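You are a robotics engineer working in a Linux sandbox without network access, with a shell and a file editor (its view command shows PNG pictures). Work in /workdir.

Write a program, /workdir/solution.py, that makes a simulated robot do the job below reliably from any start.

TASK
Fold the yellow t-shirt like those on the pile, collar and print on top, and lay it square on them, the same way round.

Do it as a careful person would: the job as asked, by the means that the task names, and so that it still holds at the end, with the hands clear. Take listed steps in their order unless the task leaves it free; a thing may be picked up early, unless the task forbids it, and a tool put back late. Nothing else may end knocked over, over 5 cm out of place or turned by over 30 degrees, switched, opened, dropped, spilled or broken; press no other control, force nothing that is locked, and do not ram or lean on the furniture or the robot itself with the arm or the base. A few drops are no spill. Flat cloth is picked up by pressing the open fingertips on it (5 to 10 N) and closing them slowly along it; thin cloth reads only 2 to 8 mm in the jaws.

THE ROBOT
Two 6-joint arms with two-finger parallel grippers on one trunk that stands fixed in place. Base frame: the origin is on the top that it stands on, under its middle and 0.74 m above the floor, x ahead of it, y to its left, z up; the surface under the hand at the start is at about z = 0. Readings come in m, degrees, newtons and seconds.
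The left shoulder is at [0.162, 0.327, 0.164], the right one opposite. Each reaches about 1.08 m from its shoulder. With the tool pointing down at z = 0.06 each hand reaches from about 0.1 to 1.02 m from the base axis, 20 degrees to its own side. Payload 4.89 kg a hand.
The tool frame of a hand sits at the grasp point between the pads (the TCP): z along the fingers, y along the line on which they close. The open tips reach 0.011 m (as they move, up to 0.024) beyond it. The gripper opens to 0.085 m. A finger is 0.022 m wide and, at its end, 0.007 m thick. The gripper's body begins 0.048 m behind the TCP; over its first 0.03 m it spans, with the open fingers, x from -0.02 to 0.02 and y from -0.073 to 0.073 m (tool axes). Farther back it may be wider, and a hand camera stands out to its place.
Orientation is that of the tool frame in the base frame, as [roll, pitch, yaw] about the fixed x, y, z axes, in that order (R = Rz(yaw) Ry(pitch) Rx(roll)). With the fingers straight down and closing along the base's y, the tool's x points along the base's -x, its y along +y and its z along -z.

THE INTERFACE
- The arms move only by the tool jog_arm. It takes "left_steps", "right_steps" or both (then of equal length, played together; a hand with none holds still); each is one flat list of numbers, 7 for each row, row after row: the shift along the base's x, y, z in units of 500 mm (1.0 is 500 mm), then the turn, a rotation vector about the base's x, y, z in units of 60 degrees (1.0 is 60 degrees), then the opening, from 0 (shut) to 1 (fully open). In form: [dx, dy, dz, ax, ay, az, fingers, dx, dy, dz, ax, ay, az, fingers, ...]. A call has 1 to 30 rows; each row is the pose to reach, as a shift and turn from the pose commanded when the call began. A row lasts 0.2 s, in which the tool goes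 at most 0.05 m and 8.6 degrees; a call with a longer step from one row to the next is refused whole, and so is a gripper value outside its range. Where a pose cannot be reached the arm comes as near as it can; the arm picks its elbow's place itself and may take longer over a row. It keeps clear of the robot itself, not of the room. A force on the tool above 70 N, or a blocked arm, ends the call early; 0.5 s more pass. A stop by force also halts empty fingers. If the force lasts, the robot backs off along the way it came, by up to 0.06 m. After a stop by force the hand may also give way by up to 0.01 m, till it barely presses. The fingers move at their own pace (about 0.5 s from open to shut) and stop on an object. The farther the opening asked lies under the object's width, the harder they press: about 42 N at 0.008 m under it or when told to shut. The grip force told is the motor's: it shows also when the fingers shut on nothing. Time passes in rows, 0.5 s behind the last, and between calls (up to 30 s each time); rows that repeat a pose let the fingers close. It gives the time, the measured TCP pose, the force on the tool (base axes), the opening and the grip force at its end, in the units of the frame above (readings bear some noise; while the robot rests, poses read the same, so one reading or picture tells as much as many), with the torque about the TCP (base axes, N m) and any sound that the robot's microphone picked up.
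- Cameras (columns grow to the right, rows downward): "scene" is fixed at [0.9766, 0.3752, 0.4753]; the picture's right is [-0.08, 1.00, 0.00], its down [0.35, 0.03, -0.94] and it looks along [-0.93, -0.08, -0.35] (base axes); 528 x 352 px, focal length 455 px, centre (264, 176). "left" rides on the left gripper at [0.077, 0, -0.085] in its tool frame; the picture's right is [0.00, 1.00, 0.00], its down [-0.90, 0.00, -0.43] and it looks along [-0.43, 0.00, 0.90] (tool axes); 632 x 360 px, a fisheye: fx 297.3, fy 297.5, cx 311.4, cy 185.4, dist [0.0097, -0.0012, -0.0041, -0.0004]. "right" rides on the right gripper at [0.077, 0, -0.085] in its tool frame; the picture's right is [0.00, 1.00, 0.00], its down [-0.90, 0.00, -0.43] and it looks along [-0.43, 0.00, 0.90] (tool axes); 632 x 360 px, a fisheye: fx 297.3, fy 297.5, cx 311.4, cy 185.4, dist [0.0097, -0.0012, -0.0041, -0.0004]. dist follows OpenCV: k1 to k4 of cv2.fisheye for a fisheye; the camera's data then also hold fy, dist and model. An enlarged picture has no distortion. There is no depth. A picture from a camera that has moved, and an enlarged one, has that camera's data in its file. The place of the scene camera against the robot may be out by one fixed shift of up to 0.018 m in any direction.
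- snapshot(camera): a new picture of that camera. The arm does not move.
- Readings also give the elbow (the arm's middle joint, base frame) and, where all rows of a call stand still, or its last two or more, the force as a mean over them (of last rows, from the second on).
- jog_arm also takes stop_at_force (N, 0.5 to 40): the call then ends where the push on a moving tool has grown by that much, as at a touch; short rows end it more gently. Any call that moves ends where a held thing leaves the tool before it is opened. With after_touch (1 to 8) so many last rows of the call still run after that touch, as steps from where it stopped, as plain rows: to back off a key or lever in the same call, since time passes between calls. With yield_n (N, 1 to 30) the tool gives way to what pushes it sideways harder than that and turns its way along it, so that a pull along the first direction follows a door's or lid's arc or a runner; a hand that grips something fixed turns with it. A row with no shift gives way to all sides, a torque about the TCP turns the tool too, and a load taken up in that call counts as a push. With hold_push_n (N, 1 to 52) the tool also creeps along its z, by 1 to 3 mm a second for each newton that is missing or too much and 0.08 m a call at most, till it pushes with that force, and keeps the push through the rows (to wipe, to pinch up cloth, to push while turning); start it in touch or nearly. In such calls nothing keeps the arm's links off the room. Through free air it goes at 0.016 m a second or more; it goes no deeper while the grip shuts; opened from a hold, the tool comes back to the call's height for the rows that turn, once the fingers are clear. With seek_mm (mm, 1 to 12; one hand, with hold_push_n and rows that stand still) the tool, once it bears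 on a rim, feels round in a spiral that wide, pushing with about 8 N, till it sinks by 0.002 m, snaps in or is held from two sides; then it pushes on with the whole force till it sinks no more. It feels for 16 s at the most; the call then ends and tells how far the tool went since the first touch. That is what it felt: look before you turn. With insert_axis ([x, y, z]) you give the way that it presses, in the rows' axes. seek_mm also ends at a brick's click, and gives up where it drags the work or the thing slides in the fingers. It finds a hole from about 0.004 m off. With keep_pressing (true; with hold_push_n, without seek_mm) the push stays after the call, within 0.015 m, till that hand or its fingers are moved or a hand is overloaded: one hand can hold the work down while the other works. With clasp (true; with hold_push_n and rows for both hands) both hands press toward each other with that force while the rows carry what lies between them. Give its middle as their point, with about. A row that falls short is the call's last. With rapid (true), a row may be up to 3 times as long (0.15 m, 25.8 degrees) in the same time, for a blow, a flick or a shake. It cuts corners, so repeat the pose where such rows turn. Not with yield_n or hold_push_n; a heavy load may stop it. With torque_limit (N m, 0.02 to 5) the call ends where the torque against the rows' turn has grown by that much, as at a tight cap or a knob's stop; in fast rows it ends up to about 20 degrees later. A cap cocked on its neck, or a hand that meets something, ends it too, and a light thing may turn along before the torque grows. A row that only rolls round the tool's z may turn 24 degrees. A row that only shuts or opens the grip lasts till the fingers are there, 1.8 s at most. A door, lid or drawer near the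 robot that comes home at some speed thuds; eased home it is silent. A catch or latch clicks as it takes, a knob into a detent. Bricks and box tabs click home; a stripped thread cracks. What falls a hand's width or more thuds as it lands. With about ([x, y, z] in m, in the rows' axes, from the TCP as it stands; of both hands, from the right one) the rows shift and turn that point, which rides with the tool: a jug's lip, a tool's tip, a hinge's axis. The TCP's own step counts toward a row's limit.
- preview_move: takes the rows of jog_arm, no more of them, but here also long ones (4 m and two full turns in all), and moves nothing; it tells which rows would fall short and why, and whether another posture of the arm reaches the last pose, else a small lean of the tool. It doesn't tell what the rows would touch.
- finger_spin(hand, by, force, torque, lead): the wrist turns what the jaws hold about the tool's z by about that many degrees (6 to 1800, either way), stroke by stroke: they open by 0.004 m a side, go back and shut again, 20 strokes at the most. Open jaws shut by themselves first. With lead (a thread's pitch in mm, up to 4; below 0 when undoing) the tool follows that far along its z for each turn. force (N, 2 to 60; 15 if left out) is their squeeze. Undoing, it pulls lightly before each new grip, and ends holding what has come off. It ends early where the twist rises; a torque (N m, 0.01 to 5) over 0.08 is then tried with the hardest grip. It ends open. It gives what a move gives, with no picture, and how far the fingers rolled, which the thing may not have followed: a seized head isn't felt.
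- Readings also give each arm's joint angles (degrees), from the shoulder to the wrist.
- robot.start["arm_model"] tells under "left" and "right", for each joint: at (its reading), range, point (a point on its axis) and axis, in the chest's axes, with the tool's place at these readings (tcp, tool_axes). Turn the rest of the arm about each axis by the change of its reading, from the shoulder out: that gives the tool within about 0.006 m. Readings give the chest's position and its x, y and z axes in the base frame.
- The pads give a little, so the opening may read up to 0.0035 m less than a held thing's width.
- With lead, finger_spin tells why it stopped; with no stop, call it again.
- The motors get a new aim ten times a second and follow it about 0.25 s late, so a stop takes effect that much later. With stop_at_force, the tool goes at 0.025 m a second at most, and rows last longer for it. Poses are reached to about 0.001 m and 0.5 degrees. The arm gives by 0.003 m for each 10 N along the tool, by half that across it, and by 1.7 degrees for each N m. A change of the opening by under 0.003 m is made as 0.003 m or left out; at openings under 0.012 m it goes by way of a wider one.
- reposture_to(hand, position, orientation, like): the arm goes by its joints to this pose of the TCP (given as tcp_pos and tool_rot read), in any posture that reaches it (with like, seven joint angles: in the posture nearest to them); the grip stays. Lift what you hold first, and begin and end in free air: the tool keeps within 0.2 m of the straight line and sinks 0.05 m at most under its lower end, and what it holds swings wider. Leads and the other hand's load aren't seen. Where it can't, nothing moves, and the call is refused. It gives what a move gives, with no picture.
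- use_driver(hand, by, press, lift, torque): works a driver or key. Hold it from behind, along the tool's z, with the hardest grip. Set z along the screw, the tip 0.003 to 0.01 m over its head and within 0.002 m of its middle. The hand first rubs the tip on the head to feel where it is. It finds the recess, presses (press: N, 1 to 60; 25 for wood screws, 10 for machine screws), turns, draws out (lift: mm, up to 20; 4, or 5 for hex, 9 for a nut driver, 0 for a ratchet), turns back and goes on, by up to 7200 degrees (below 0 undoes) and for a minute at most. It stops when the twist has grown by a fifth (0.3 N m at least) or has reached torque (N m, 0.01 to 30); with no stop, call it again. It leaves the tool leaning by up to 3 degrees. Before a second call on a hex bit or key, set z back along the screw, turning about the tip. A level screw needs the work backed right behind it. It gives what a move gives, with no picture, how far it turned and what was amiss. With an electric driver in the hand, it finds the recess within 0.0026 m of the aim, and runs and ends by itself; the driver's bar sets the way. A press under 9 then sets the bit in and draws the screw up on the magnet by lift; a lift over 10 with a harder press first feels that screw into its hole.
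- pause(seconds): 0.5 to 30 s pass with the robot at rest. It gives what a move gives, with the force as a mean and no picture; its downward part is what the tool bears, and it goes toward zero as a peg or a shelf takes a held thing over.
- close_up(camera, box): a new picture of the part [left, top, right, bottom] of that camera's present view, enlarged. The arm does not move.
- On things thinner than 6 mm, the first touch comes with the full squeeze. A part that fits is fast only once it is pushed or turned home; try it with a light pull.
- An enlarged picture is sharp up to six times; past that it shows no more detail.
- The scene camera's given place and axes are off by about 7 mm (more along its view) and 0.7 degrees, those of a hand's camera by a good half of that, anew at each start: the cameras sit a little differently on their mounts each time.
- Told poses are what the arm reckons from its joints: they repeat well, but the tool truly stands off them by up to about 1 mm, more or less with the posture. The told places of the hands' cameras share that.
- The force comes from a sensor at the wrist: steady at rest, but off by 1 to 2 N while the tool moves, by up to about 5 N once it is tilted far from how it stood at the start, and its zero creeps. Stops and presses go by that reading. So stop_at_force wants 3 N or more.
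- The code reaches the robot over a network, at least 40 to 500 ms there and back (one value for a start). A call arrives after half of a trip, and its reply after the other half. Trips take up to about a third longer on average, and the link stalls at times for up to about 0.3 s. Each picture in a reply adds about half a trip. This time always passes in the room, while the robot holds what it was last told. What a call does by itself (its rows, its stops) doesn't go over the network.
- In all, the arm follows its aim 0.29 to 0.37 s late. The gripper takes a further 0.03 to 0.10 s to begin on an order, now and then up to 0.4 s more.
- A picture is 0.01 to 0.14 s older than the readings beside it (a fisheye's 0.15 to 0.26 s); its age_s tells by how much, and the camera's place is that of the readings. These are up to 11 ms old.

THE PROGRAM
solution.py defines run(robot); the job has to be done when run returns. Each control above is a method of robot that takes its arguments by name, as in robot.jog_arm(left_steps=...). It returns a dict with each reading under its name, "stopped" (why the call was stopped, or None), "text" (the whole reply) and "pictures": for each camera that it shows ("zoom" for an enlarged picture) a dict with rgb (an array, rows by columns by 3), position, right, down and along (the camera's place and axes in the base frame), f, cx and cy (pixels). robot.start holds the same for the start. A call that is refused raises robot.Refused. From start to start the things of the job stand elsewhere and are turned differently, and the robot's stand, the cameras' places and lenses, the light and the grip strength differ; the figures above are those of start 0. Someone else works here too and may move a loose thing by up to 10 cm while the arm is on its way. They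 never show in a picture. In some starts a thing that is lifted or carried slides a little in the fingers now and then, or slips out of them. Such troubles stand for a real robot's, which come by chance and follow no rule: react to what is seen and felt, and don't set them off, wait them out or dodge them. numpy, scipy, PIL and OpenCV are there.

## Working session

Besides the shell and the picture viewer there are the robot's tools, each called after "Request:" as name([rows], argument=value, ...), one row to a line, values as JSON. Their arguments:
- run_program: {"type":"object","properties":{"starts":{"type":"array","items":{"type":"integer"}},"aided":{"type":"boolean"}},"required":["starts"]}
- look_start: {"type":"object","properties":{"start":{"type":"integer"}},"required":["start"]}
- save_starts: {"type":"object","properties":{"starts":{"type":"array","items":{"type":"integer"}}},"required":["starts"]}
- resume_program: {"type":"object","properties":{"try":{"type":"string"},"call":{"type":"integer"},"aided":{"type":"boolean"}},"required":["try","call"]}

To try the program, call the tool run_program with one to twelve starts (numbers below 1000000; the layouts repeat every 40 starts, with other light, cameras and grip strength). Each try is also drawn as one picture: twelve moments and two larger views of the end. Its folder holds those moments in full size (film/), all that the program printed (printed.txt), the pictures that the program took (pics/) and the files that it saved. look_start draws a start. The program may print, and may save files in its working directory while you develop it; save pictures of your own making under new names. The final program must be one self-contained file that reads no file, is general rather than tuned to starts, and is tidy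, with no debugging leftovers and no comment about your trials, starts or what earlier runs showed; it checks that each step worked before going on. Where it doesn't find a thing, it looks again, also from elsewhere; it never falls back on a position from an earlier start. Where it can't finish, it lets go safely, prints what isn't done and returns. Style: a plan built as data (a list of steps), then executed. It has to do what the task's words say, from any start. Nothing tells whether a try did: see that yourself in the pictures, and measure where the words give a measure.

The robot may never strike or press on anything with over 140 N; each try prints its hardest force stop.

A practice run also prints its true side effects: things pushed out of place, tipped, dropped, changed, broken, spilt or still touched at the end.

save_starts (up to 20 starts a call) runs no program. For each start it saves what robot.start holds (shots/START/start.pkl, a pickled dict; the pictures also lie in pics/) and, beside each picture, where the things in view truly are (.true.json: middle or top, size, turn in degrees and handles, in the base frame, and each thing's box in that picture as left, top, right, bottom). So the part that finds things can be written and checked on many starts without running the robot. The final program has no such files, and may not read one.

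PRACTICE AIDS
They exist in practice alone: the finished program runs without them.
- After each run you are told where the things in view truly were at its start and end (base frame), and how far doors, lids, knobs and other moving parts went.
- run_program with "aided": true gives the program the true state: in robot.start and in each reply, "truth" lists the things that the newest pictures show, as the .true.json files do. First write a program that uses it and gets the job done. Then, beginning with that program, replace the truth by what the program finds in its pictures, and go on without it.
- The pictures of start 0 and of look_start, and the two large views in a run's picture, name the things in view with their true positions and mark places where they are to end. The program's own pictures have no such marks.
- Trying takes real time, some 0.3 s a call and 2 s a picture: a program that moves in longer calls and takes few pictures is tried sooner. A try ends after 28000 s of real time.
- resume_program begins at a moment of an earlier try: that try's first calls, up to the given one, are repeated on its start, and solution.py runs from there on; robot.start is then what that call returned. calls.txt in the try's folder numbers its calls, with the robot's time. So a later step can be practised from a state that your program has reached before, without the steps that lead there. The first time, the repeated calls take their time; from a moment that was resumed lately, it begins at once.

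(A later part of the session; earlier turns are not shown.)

View /workdir/dev/v.png

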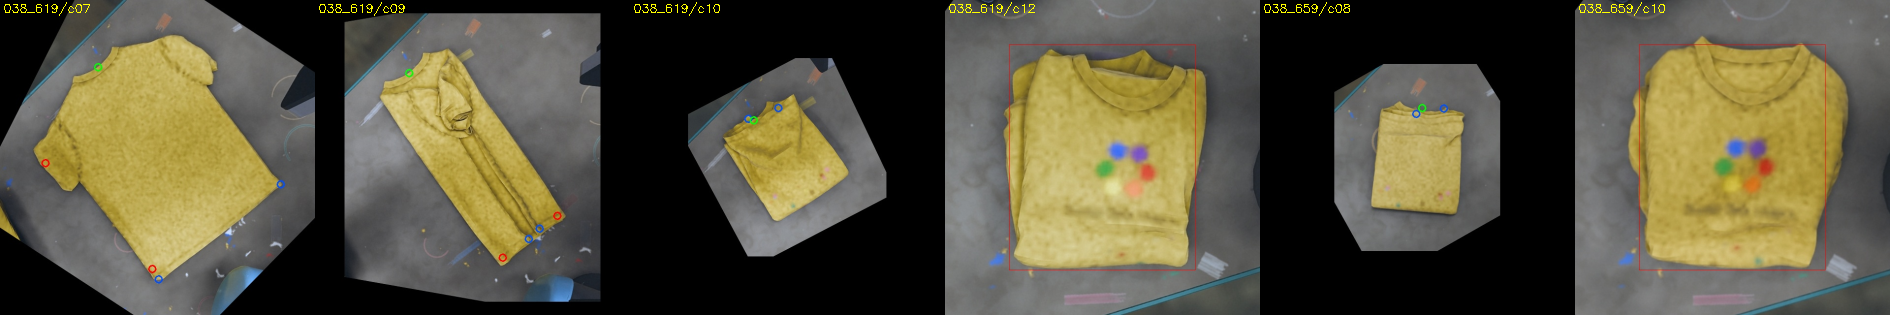

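```bash
cd /workdir; ls; ls dev; wc -l dev/motion.py dev/stroke.py dev/vision.py dev/shirt.py dev/site_.py dev/job.py solution.py
```

```text
dev
pics
runs
shots
solution.py
start0
__pycache__
build.py
data.py
dev.py
driver_full.py
driver_stack.py
drv.sh
ed.py
ends.py
fake.py
fakeall.sh
grips.py
job.py
judge.py
kin.py
lastzoom.py
layouts.pkl
layouts.py
lib.py
logs.py
logs.sh
mont.py
motion.py
old
sheet.py
sheet0.png
sheet0.py
sheet1.png
sheet2.png
sheet3.png
shirt.py
show.sh
side.py
site_.py
stroke.py
t1.py
t10.py
t11.py
t12.py
t13.py
t14.py
t15.py
t16.py
t17.py
t18.py
t19.py
t2.py
t20.py
t21.py
t22.py
t23.py
t24.py
t25.py
t26.py
t27.py
t28.py
t29.py
t3.py
t30.py
t31.py
t32.py
t33.py
t34.py
t35.py
t4.py
t5.py
t6.py
t7.py
t8.py
t9.py
truth.py
v.png
v2.png
variant.py
vision.py
x.py
   246 dev/motion.py
   199 dev/stroke.py
   279 dev/vision.py
    57 dev/shirt.py
   278 dev/site_.py
   478 dev/job.py
  1508 solution.py
  3045 total
```

```bash
cd /workdir; cat dev/motion.py
```

```text
import re
import dev  # DEV
import numpy as np
from scipy.spatial.transform import Rotation

# ---------------------------------------------------------------- arms
# A hand's pose is [x, y, z, yaw, pitch, roll, opening]; a "frame" stacks the left and the right pose.
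HANDS = ("left", "right")
SIDE = np.array([1.0, -1.0])
X, Y, Z, YAW, PITCH, ROLL, GRIP = range(7)
UP = np.array([0.0, 0.0, 1.0])
BASES = np.array([[0.06, 0.42, 0.164], [0.06, -0.42, 0.164]])
JAW_SPAN = 0.085
# Capsules: base, shoulder, upper arm, elbow, forearm, two wrist links, hand, knuckles, camera, fingers.
LINK_RADIUS = np.array([0.07, 0.06, 0.06, 0.065, 0.04, 0.04, 0.04, 0.04, 0.028, 0.025, 0.018])
MAST = np.array([[[0.0, 0.0, 0.0], [-0.03, 0.0, 0.0]], [[0.0, 0.0, 0.09], [-0.05, 0.0, 1.0]]])
MAST_RADIUS = np.array([0.05, 0.035])
KEEP_CLEAR = 0.028


def dot(a, b):
    return np.einsum("...i,...i->...", a, b)


def norm(v):
    return np.sqrt(dot(v, v))


def unit(v):
    return v / np.maximum(norm(v), 1e-9)[..., None]


def heading(degrees):
    a = np.radians(degrees)
    return np.stack([np.cos(a), np.sin(a)], -1)


def bearing(v):
    return np.degrees(np.arctan2(v[..., 1], v[..., 0]))


def wrap(degrees, period=360.0):
    return (degrees + period / 2) % period - period / 2


def across(v):
    """The vector turned a quarter turn to its left."""
    return np.stack([-v[..., 1], v[..., 0]], -1)


class Box:
    """A rectangle on the table; its first axis has the given bearing."""

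    def __init__(self, centre, angle, half=(0, 0)):
        self.centre, self.angle, self.half = np.asarray(centre, float), angle, np.asarray(half, float)
        self.axes = np.array([heading(angle), heading(angle + 90)])

    def local(self, places):
        return (places - self.centre) @ self.axes.T

    def place(self, local):
        return self.centre + np.asarray(local, float) @ self.axes

    def outside(self, places):
        """How far places lie outside the box (below zero: inside)."""
        return np.maximum(*np.moveaxis(abs(self.local(places)) - self.half, -1, 0))


def tool_axes(pose):
    """The tool's axes as the columns of a matrix; pitch tips the fingers forward, roll to the left."""
    cy, cp, cr = np.moveaxis(np.cos(np.radians(pose[..., YAW:GRIP])), -1, 0)
    sy, sp, sr = np.moveaxis(np.sin(np.radians(pose[..., YAW:GRIP])), -1, 0)
    ahead, left = np.stack([cy, sy, 0 * cy], -1), np.stack([-sy, cy, 0 * cy], -1)
    y = cr[..., None] * left + sr[..., None] * UP
    down = sr[..., None] * left - cr[..., None] * UP
    z = cp[..., None] * down + sp[..., None] * ahead
    return np.stack([np.cross(y, z), y, z], -1)


def tip_reach(opening):
    """How far the fingertips stand beyond the TCP."""
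    return np.interp(opening, [0, 0.25, 0.5, 0.75, 1], [0.0238, 0.0238, 0.022, 0.0174, 0.0102])


def segment_gaps(a0, a1, b0, b1):
    """The distance from each segment of one set to each segment of another."""
    a, u, b, v = (np.asarray(p, np.float32) for p in (a0, a1 - a0, b0, b1 - b0))
    bt, vt = np.swapaxes(b, -1, -2), np.swapaxes(v, -1, -2)
    uu, vv, uv = dot(u, u)[..., None], dot(v, v)[..., None, :], u @ vt
    uw, vw = dot(u, a)[..., None] - u @ bt, a @ vt - dot(v, b)[..., None, :]
    ww = dot(a, a)[..., None] + dot(b, b)[..., None, :] - 2 * (a @ bt)
    s = np.clip((uv * vw - vv * uw) / np.maximum(uu * vv - uv * uv, 1e-9), 0, 1)
    t = np.clip((uv * s + vw) / vv, 0, 1)
    s = np.clip((uv * t - uw) / uu, 0, 1)
    return np.sqrt(np.maximum(ww + s * (s * uu + 2 * (uw - t * uv)) + t * (t * vv - 2 * vw), 0))


def arm_links(frames):
    """Both arms' capsules (starts, ends) and how far they stay inside their joint limits (as metres)."""
    axes, tcp, side = tool_axes(frames), frames[..., :3], SIDE[:, None]
    x, y, z = axes[..., 0], axes[..., 1], axes[..., 2]
    wrist = tcp - 0.242 * z
    radius = norm((wrist - BASES)[..., :2])
    azimuth = bearing(wrist - BASES) + SIDE * np.degrees(np.arcsin(np.minimum(0.134 / radius, 1)))
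    out = np.concatenate([heading(azimuth), 0 * radius[..., None]], -1)
    inward = side * np.cross(out, UP)
    link = unit(side * np.cross(inward, z))
    fore_end = wrist - 0.1 * link - 0.127 * inward
    r, h = dot(fore_end - BASES, out), fore_end[..., 2] - BASES[:, 2]
    span = np.hypot(r, h)
    bend = np.arccos(np.clip((span ** 2 - 0.425 ** 2 - 0.392 ** 2) / (2 * 0.425 * 0.392), -1, 1))
    lean = np.arctan2(r, h) - np.arctan2(0.392 * np.sin(bend), 0.425 + 0.392 * np.cos(bend))
    elbow = BASES + 0.425 * (np.sin(lean)[..., None] * out + np.cos(lean)[..., None] * UP)
    twist = np.degrees(np.arctan2(dot(y, link), -dot(x, link)))
    twist = azimuth - frames[..., YAW] + wrap(twist - azimuth + frames[..., YAW])
    base, half = BASES + 0 * tcp, 0.025 + 0.025 * frames[..., GRIP:]
    knuckle, camera = tcp - 0.06 * z, tcp - 0.095 * z + 0.075 * x
    links = [(base - 0.164 * UP, base), (base, base + 0.158 * inward),
             (base + 0.138 * inward, elbow + 0.138 * inward), (elbow + 0.027 * inward, elbow + 0.147 * inward),
             (elbow, fore_end), (fore_end - 0.02 * inward, fore_end + 0.12 * inward),
             (wrist - 0.11 * link, wrist + 0.01 * link), (wrist - 0.02 * z, tcp - 0.09 * z),
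             (knuckle - half * y, knuckle + half * y), (camera - 0.01 * y, camera + 0.01 * y),
             (tcp - 0.05 * z, tcp + 0.012 * z)]
    slack = np.min([0.805 - span, span - 0.15, radius - 0.15, (168 - abs(twist)) / 500,
                    (np.degrees(lean) + 49) / 500, (0.9 - abs(dot(inward, z))) / 5], 0)
    return np.stack([a for a, _ in links], -2), np.stack([b for _, b in links], -2), slack


def margins(a, b, slack):
    """The room that the left arm has, that the right arm has, and that is left between them."""
    def least(gaps, radii, other_radii):
        return (gaps - radii[:, None] - other_radii).min((-1, -2)) - KEEP_CLEAR
    own = least(segment_gaps(a[..., 6:, :], b[..., 6:, :], a[..., :3, :], b[..., :3, :]), LINK_RADIUS[6:], LINK_RADIUS[:3])
    mast = least(segment_gaps(a[..., 2:, :], b[..., 2:, :], *MAST), LINK_RADIUS[2:], MAST_RADIUS)
    other = least(segment_gaps(a[..., 0, :, :], b[..., 0, :, :], a[..., 1, :, :], b[..., 1, :, :]), LINK_RADIUS, LINK_RADIUS)
    table = (np.minimum(a[..., 4:10, Z], b[..., 4:10, Z]) - LINK_RADIUS[4:10]).min(-1) - 0.021
    return np.concatenate([np.min([slack, own, mast, table], 0), other[..., None]], -1)


def clearance(frames):
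    return margins(*arm_links(frames)).min(-1)


def overreach(a, b, table):
    """How far each arm gets out past the table's rim, where furniture may stand; higher up it may go farther."""
    places = np.stack([b, (a + b) / 2])
    past_rim = table.outside(places[..., :2]) - np.interp(places[..., Z], (0.42, 0.6), (0.04, 0.2))
    past_shoulder = norm((places - BASES[:, None])[..., :2]) - 0.22
    return (np.minimum(past_rim, past_shoulder) + LINK_RADIUS).max((0, -1)).clip(0)


def crowding(frames, table):
    """Costs of the left arm, the right arm and the pair, which grow as they near their limits or an obstacle."""
    a, b, slack = arm_links(frames)
    costs = (np.maximum(0.015 - margins(a, b, slack), 0) / 0.01) ** 2
    costs[..., :2] += np.minimum(overreach(a, b, table) / 0.04, 3) ** 2
    return costs


def rows_through(frames, step, turn=None):
    """Frames in straight steps no longer than step (m) and turn (degrees), without the first."""
    turn = turn or step * 165
    rows = []
    for a, b in zip(frames[:-1], frames[1:]):
        d = b - a
        n = int(np.ceil(max(norm(d[:, :3]).max() / step, norm(d[:, YAW:GRIP]).max() / turn, 1) - 1e-6))
        rows += [a + d * (k + 1) / n for k in range(n)]
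    return np.array(rows)


class Setback(Exception):
    """A step did not work."""


class Blocked(Setback):
    """A motion did not get where it was meant to, or lost its load."""


class Missed(Blocked):
    """The hands did not get hold of the cloth, which still lies as it did."""


class Arms:
    def __init__(self, robot):
        self.robot = robot
        self.reply = robot.start
        self.frame, self.trail = np.zeros((2, 7)), []
        self.frame[:, GRIP] = [0.0 if self.read(h, "grip_force") > 5 else min(self.read(h, "gripper_width") / JAW_SPAN, 1)
                               for h in (0, 1)]
        self.resync()

    def read(self, hand, name):
        return np.array(self.reply[f"{HANDS[hand]}_{name}"], float)

    def resync(self):
        """Takes the measured poses as the commanded ones."""
        for h in (0, 1):
            axes = Rotation.from_euler("xyz", self.read(h, "tool_rot"), degrees=True).as_matrix()
            y = axes[:, 1]
            yaw = bearing(y) - 90
            ahead = np.append(heading(yaw), 0)
            near = bearing(self.read(h, "tcp_pos") - BASES[h]) + 15 * SIDE[h]
            near = self.frame[h, YAW] if self.frame[h, :3].any() else near
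            pitch = np.degrees(np.arcsin(np.clip(axes[:, 2] @ ahead, -1, 1)))
            self.frame[h, :GRIP] = [*self.read(h, "tcp_pos"), near + wrap(yaw - near), pitch, np.degrees(np.arcsin(y[2]))]

    def steps(self, rows):
        shift = (rows[..., :3] - self.frame[:, :3]) / 0.5
        turn = tool_axes(rows) @ np.swapaxes(tool_axes(self.frame), -1, -2)
        turn = Rotation.from_matrix(turn.reshape(-1, 3, 3)).as_rotvec(degrees=True).reshape(shift.shape) / 60
        flat = np.concatenate([shift, turn, np.clip(rows[..., GRIP:], 0, 1)], -1)
        return {f"{name}_steps": flat[:, h].ravel().round(5).tolist() for h, name in enumerate(HANDS)}

    def play(self, rows, **options):
        """Plays rows; True if the hands got to the last one."""
        rows = np.asarray(rows)
        while len(rows):
            turned = abs(rows[:30, :, YAW] - self.frame[:, YAW]).max(-1) > 150
            n = turned.argmax() if turned.any() else 30
            part, rows = rows[:n], rows[n:]
            try:
                self.reply = self.robot.jog_arm(**self.steps(part), **options)
            except self.robot.Refused:
                return False
            self.frame = part[-1].copy()
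            dev.trace(self.reply)  # DEV
            off = max(norm(self.read(h, "tcp_pos") - self.frame[h, :3]) for h in (0, 1))
            short = max(map(float, re.findall(r"short by ([\d.]+) m", self.reply["text"])), default=0)
            if short: dev.log('SHORT', [l for l in self.reply["text"].split('\n') if 'short by' in l])  # DEV
            if self.reply["stopped"] or short > 0.012 or off > 0.025:
                self.resync()
                self.trail += list(part[:norm(part[..., :3] - self.frame[:, :3]).sum(-1).argmin()])
                return False
            self.trail += list(part)
        return True

    def move(self, frames, step=0.048, leeway=0.0):
        """Goes through the frames, and goes on where a hand falls short of its way by no more than the leeway."""
        while len(frames):
            rows = rows_through([self.frame, *frames], step)
            if self.play(rows, **({"rapid": True} if step > 0.05 else {})):
                return
            off = norm(rows[..., :3] - self.frame[:, :3]).max(-1)
            if self.reply["stopped"] or off.min() >= leeway:
                raise Blocked("an arm was stopped" if self.reply["stopped"] else "a hand fell short")
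            frames = rows[off.argmin() + 1:]
```

```bash
cd /workdir; cat dev/stroke.py dev/shirt.py
```

```text
from motion import *
from itertools import product, takewhile

# ---------------------------------------------------------------- strokes
# A stroke is a list of marks. A mark says for one or two grips where the fingertips are, which way the outer
# finger lies from the inner one (facing), how far the fingers lean that way, their gap, and how far they may tilt.
FACING, LEAN, GAP, FREE = 3, 4, 5, 6
# A tilt is a hand's pitch, roll and yaw away from what its mark says; these few stand for all in rough judgements.
TRIAL_TILTS = np.array([[(0, 0, 0)] * 2] + [[(left, 0, 0), (right, 0, 0)] for left, right in product((-30, 30), repeat=2)]
                       + [[(0, left, 0), (0, right, 0)] for left, right in product((-30, 30), repeat=2)], float)
EITHER_ORDER = ((0, 1), (1, 0))
PARKED = np.array([[0.30, 0.62, 0.42, 30, 0, 0, 1], [0.30, -0.62, 0.42, -30, 0, 0, 1]], float)


def mark(places, height, facing, lean=0.0, gap=0.0, free=48.0):
    m = np.zeros((len(places), 7))
    m[:, :2] = places
    for column, value in zip((Z, FACING, LEAN, GAP, FREE), (height, facing, lean, gap, free)):
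        m[:, column] = value
    return m


def hand_poses(marks, turn, tilts):
    """The poses that put a hand's lowest fingertip on the marks, with the hand turned by a multiple of 180 degrees."""
    shape = np.broadcast_shapes(marks.shape[:-1], tilts.shape[:-1], np.shape(turn))
    pose = np.zeros(shape + (7,))
    pose[..., YAW] = marks[..., FACING] - 90 + turn + tilts[..., 2]
    pose[..., PITCH] = tilts[..., 0]
    pose[..., ROLL] = (marks[..., LEAN] + tilts[..., 1]) * np.cos(np.radians(turn))
    pose[..., GRIP] = marks[..., GAP] / JAW_SPAN
    axes = tool_axes(pose)
    pose[..., :3] = marks[..., :3] - axes[..., 2] * tip_reach(pose[..., GRIP])[..., None]
    pose[..., Z] += 0.009 * abs(axes[..., 2, 0]) + (marks[..., GAP] / 2 + 0.004) * abs(axes[..., 2, 1])
    return pose


def hand_turns(marks, hand):
    """The two half-turn choices that keep a hand's last joint nearest to the middle of its range."""
    wish = bearing(marks[..., :2] - BASES[hand, :2]) + 20 * SIDE[hand] - (marks[..., FACING] - 90)
    low = np.floor((wish.max(-1) + wish.min(-1)) / 360) * 180
    return low, low + 180


def choices(stroke, orders=EITHER_ORDER):
    """Every choice of hands and of their half turns for a stroke."""
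    return [(hands, turns) for hands in orders
            for turns in product(*[hand_turns(stroke[..., k, :], h) for k, h in enumerate(hands)])]


def tilt_limits(stroke):
    free = stroke[..., FREE]
    return np.stack([free, np.minimum(3 * (free - 24), 48), free / 2], -1)


def tilted_frames(stroke, hands, turns, tilts):
    """Frames for each mark of one or more strokes and each of the tilts."""
    turns = np.stack(np.broadcast_arrays(*turns), -1)[..., None, None, :]
    return hand_poses(stroke[..., None, :, :], turns, tilts)[..., hands, :]


def rough_costs(strokes, hands, turns, table):
    """The crowding at each mark, with each arm tilted as suits it best."""
    limits = tilt_limits(strokes)[..., None, :, :]
    costs = crowding(tilted_frames(strokes, hands, turns, TRIAL_TILTS.clip(-limits, limits)), table)
    return (costs + 0.1 * TRIAL_TILTS.any((1, 2))[:, None]).min(-2)


def rough_cost(strokes, hands, turns, table):
    return np.sqrt(rough_costs(strokes, hands, turns, table).sum(-1).max(-1))


def least_rough_cost(strokes, table, orders=EITHER_ORDER):
    """The rough cost of strokes with the hands and half turns that suit them best."""
    costs = [np.min([rough_costs(strokes, *choice, table).max(-2) for choice in choices(strokes, [hands])[::3]], 0)
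             for hands in orders]
    return np.sqrt(np.sum(costs, -1).min(0))


def cheapest_path(costs, changes):
    """Dynamic programming: one option for each mark, given their costs and those of going from one to the next."""
    total, came_from = costs[0], []
    for cost, change in zip(costs[1:], changes):
        ways = total[:, None] + change
        came_from.append(ways.argmin(0))
        total = ways.min(0) + cost
    picks = [total.argmin()]
    for back in came_from[::-1]:
        picks.insert(0, back[picks[0]])
    return picks


class Way:
    """A stroke done with given hands and half turns, the hands tilted where they need it."""

    def __init__(self, stroke, hands, turns, table):
        self.marks, self.hands, self.turns = stroke, hands, turns
        random, limits = np.random.default_rng(0), tilt_limits(stroke)[:, None]
        lengths = norm(np.diff(stroke[..., :3], axis=0)).max(-1) + 1e-4
        stiffness = 2e-5 * (1 / lengths + 1e3 * (lengths < 0.02))[:, None, None]
        tilts, long, found = np.zeros((len(stroke), 1, 2, 3)), lengths > 0.02, []
        for spread in (30, 30, 20, 20, 15, 10, 10, 6, 6, 4):
            nudges = random.normal(0, spread, (60, 2, 3)) * (random.random((60, 2, 3)) < 0.4)
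            tilts = np.concatenate([tilts, tilts / 2, tilts + nudges], 1).clip(-limits, limits)
            frames, flat = tilted_frames(stroke, hands, turns, tilts), tilts.reshape(*tilts.shape[:2], 6)
            costs = crowding(frames, table).sum(-1) + 0.3 * ((tilts / (limits + 1)) ** 2).sum((-1, -2))
            halfway = crowding((frames[:-1] + frames[1:])[long] / 2, table).sum(-1)
            steps = flat[:-1, :, None] - flat[1:, None]
            changes = stiffness * dot(steps, steps)
            changes[long] += (halfway[:, None] + halfway[..., None]) / 2
            picks = np.arange(len(stroke)), cheapest_path(costs, changes)
            tilts, rows = tilts[picks][:, None], rows_through(frames[picks], 0.04)
            cost = np.sqrt(crowding(rows, table).sum(-1).max()) + np.mean(tilts ** 2) / 200
            found.append((cost + 100 * (clearance(rows).min() < 0.002), frames[picks]))
            if cost < 0.15:
                break
        self.cost, self.frames = min(found, key=lambda option: option[0])
        self.clear = self.cost < 100
        self.room = clearance(rows_through(self.frames, 0.04)).min()  # DEV


def best_way(marks, table, allowed=lambda hands, turns: True):
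    """The easiest clear way to do a stroke; None if there is none."""
    stroke, ways = np.array(marks), []
    options = [(rough_cost(stroke, *choice, table), choice) for choice in choices(stroke) if allowed(*choice)]
    for tried, (rough, choice) in enumerate(sorted(options), 1):
        if rough > 13 or any(way.cost < 0.3 * tried for way in ways):
            break
        way = Way(stroke, *choice, table)
        ways += [way] if way.clear else []
    return min(ways, key=lambda way: way.cost, default=None)


def placed(marks, origins, angles):
    """Marks given in a frame of their own, set down at each of many origins and bearings."""
    out = np.repeat(np.array(marks)[None], len(angles), 0)
    ahead = heading(angles)[:, None, None]
    out[..., :2] = origins[:, None, None] + out[..., X, None] * ahead + out[..., Y, None] * across(ahead)
    out[..., FACING] += angles[:, None, None]
    return out


def pinch_marks(edges, facing, depth=0.034, height=0.0):
    """Marks that come down across an edge and shut toward the inner finger, which stays where it lands."""
    inner, wide = edges - heading(facing) * depth, depth + 0.005

    def at(gap, z, free=24):
        return mark(inner + heading(facing) * gap / 2, height + z, facing, 0, gap, free)
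    gaps = (wide, (2 * wide + 0.013) / 3, (wide + 0.026) / 3, 0.013, 0.007, 0, 0)
    return [at(wide, 0.12, 36), at(wide, 0.04), at(wide, 0.012)] + [at(gap, 0.0005) for gap in gaps]


def release_marks(held, way):
    """Marks that open a little and draw the fingers off the cloth along the way given."""
    marks = []
    for along, up, gap in ((0.003, 0.001, 0.012), (0.007, 0.002, 0.024), (0.014, 0.005, 0.024), (0.03, 0.02, 0.024),
                           (0.04, 0.06, 0.024), (0.04, 0.12, 0.024)):
        places, free = held[:, :2] + heading(way) * along, 36 if up < 0.05 else 48
        marks.append(mark(places, held[:, Z] + up, held[:, FACING], held[:, LEAN], gap, free))
    return marks


def turn_over_marks(held, reach, land, lean=30.0, arch=0.8):
    """Marks that carry the held edge over in an arch, inward by twice the reach."""
    inward = -heading(held[:, FACING]) * np.reshape(reach, (-1, 1))
    return [mark(held[:, :2] + inward * (1 - np.cos(t)), arch * np.asarray(reach) * np.sin(t) + land * t / np.pi,
                 held[:, FACING], lean * max(2 * t / np.pi - 1, 0), free=36)
            for t in np.radians([20, 45, 70, 90, 110, 135, 160, 180])]


def detour(stops, start, goal, random):
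    """The stops of a route with one more of them, or with one of them moved."""
    frames, k = [start, *stops, goal], random.integers(len(stops) + 1)
    added = k == 0 or len(stops) < 3 and random.random() < 0.5
    stop = frames[k] + (frames[k + 1] - frames[k]) * random.choice([0, 0.5, 1], (2, 1)) * added
    for h, kind in enumerate(random.integers(3, size=2)):
        if kind == 1:
            stop[h, :3] += random.uniform((-0.08, -0.1, 0), (0.15, 0.1, 0.1))
        elif kind == 2:
            azimuth = SIDE[h] * random.uniform(-60, 30)
            stop[h, :3] = [*BASES[h, :2] + heading(azimuth) * random.uniform(0.3, 0.5), random.uniform(0.15, 0.45)]
            stop[h, PITCH:GRIP] = 0
    return stops[:k - (not added)] + [stop] + stops[k:]


def route(start, goal, table):
    """A quick and clear way through free air from one frame to another, as a list of frames."""
    random, ends = np.random.default_rng(0), np.array([start, goal])
    needed, unavoidable = min(0.004, clearance(ends).min() - 0.002), crowding(ends, table).sum(-1).max()

    def judged(stops):
        rows = rows_through([start, *stops, goal], 0.04)
        excess = max(crowding(rows, table).sum(-1).max() - unavoidable - 1, 0) + 100 * (clearance(rows).min() < needed)
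        return excess + len(rows) / 20, excess, stops
    routes = [judged([])]
    while routes[0][1] > len(routes) / 200 and len(routes) < 400:
        stops = routes[random.integers(min(len(routes), 4))][2] if len(routes) > 60 and random.random() < 0.7 else []
        routes.append(judged(detour(stops, start, goal, random)))
        routes.sort(key=lambda option: option[0])
    return routes[0][2] + [goal]
from vision import *

# ---------------------------------------------------------------- the shirt's shape
# Half the width of the flat shirt, by distance from its hem.
PROFILE = np.array([(0, 0.159), (0.08, 0.159), (0.16, 0.159), (0.23, 0.162), (0.26, 0.186), (0.3, 0.197),
                    (0.34, 0.182), (0.38, 0.133), (0.425, 0.05)])
SHIRT_LENGTH, PRINT_FROM_HEM = 0.425, 0.305
PATTERN_GRID = Grid((0.2, 0), np.array([0.4, 0.36]), 0.008)
PATTERN = (abs(PATTERN_GRID.points[..., Y]) < np.interp(PATTERN_GRID.points[..., X], *PROFILE.T, left=-1, right=-1))


class Hem:
    """Two corners of the outline taken for the hem: how well a flat shirt then fits the cloth, and how likely it is."""

    def __init__(self, cloth, corners, facings, notch, prints):
        self.corners, self.facings = corners, facings
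        self.width = norm(corners[1] - corners[0])
        self.frame = Box(corners.mean(0), bearing(corners[1] - corners[0]) + 90)
        self.fit = self.likeness = 0.0
        for shear in np.arange(-0.3, 0.31, 0.06):
            local = PATTERN_GRID.points + PATTERN_GRID.points[..., :1] * (0, shear)
            shown, hidden = (cloth.grid.sample(layer, self.frame.place(local)) for layer in (cloth.mask, cloth.hidden))
            wrong = abs(shown - PATTERN) * (1 - 0.8 * hidden)
            weights = np.clip(1.6 - abs(local[..., X]) / 0.25, 0.3, None)
            self.fit = max(self.fit, 1 - wrong.sum() / PATTERN.sum() - 0.2 * abs(shear))
            self.likeness = max(self.likeness, 1 - (wrong * weights).sum() / weights[PATTERN].sum() - 0.2 * abs(shear))
        self.likeness -= abs(self.width - 2 * PROFILE[0, 1]) + notch / 400
        for box in prints:
            off = norm(self.frame.local(box.centre) - (PRINT_FROM_HEM, 0)) + abs(wrap(box.angle - self.frame.angle)) / 400
            self.likeness += max(0.25 - 1.3 * off, -0.25)

    def lies_at(self, places):
        """From 1, where the corners are at these two places, down to 0."""
        return np.interp(norm(self.corners[:, None] - places).min(0).mean(), (0.04, 0.1), (1, 0))


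def find_hems(cloth, prints):
    """Every pair of corners that could be the hem; a notch near them tells of a sleeve or the collar."""
    index, facings = cloth.corners()
    corners, turns, hems = cloth.outline[index], cloth.bends(25)[1], []
    for i, j in product(range(len(index)), repeat=2):
        chord, steps = norm(corners[j] - corners[i]), (index[j] - index[i]) % len(turns)
        if 0.17 < chord < 0.36 and steps * cloth.STEP < 1.35 * chord:
            notch = -turns.take(index[i] + np.arange(-75, steps + 75), mode="wrap").min(initial=0)
            hems.append(Hem(cloth, corners[[i, j]], facings[[i, j]], notch, prints))
    return hems


def centre_line(cloth, hem):
    """The frame from the middle of the hem toward the middle of the collar."""
    frame = hem.frame
    for _ in range(2):
        local = frame.local(cloth.grid.points[cloth.mask])
        neck = local[local[:, X] > local[:, X].max() - 0.025]
        collar = frame.place([local[:, X].max(), np.percentile(neck[:, Y], (3, 97)).mean()])
        frame = Box(frame.centre, bearing(collar - frame.centre))
    return frame
```

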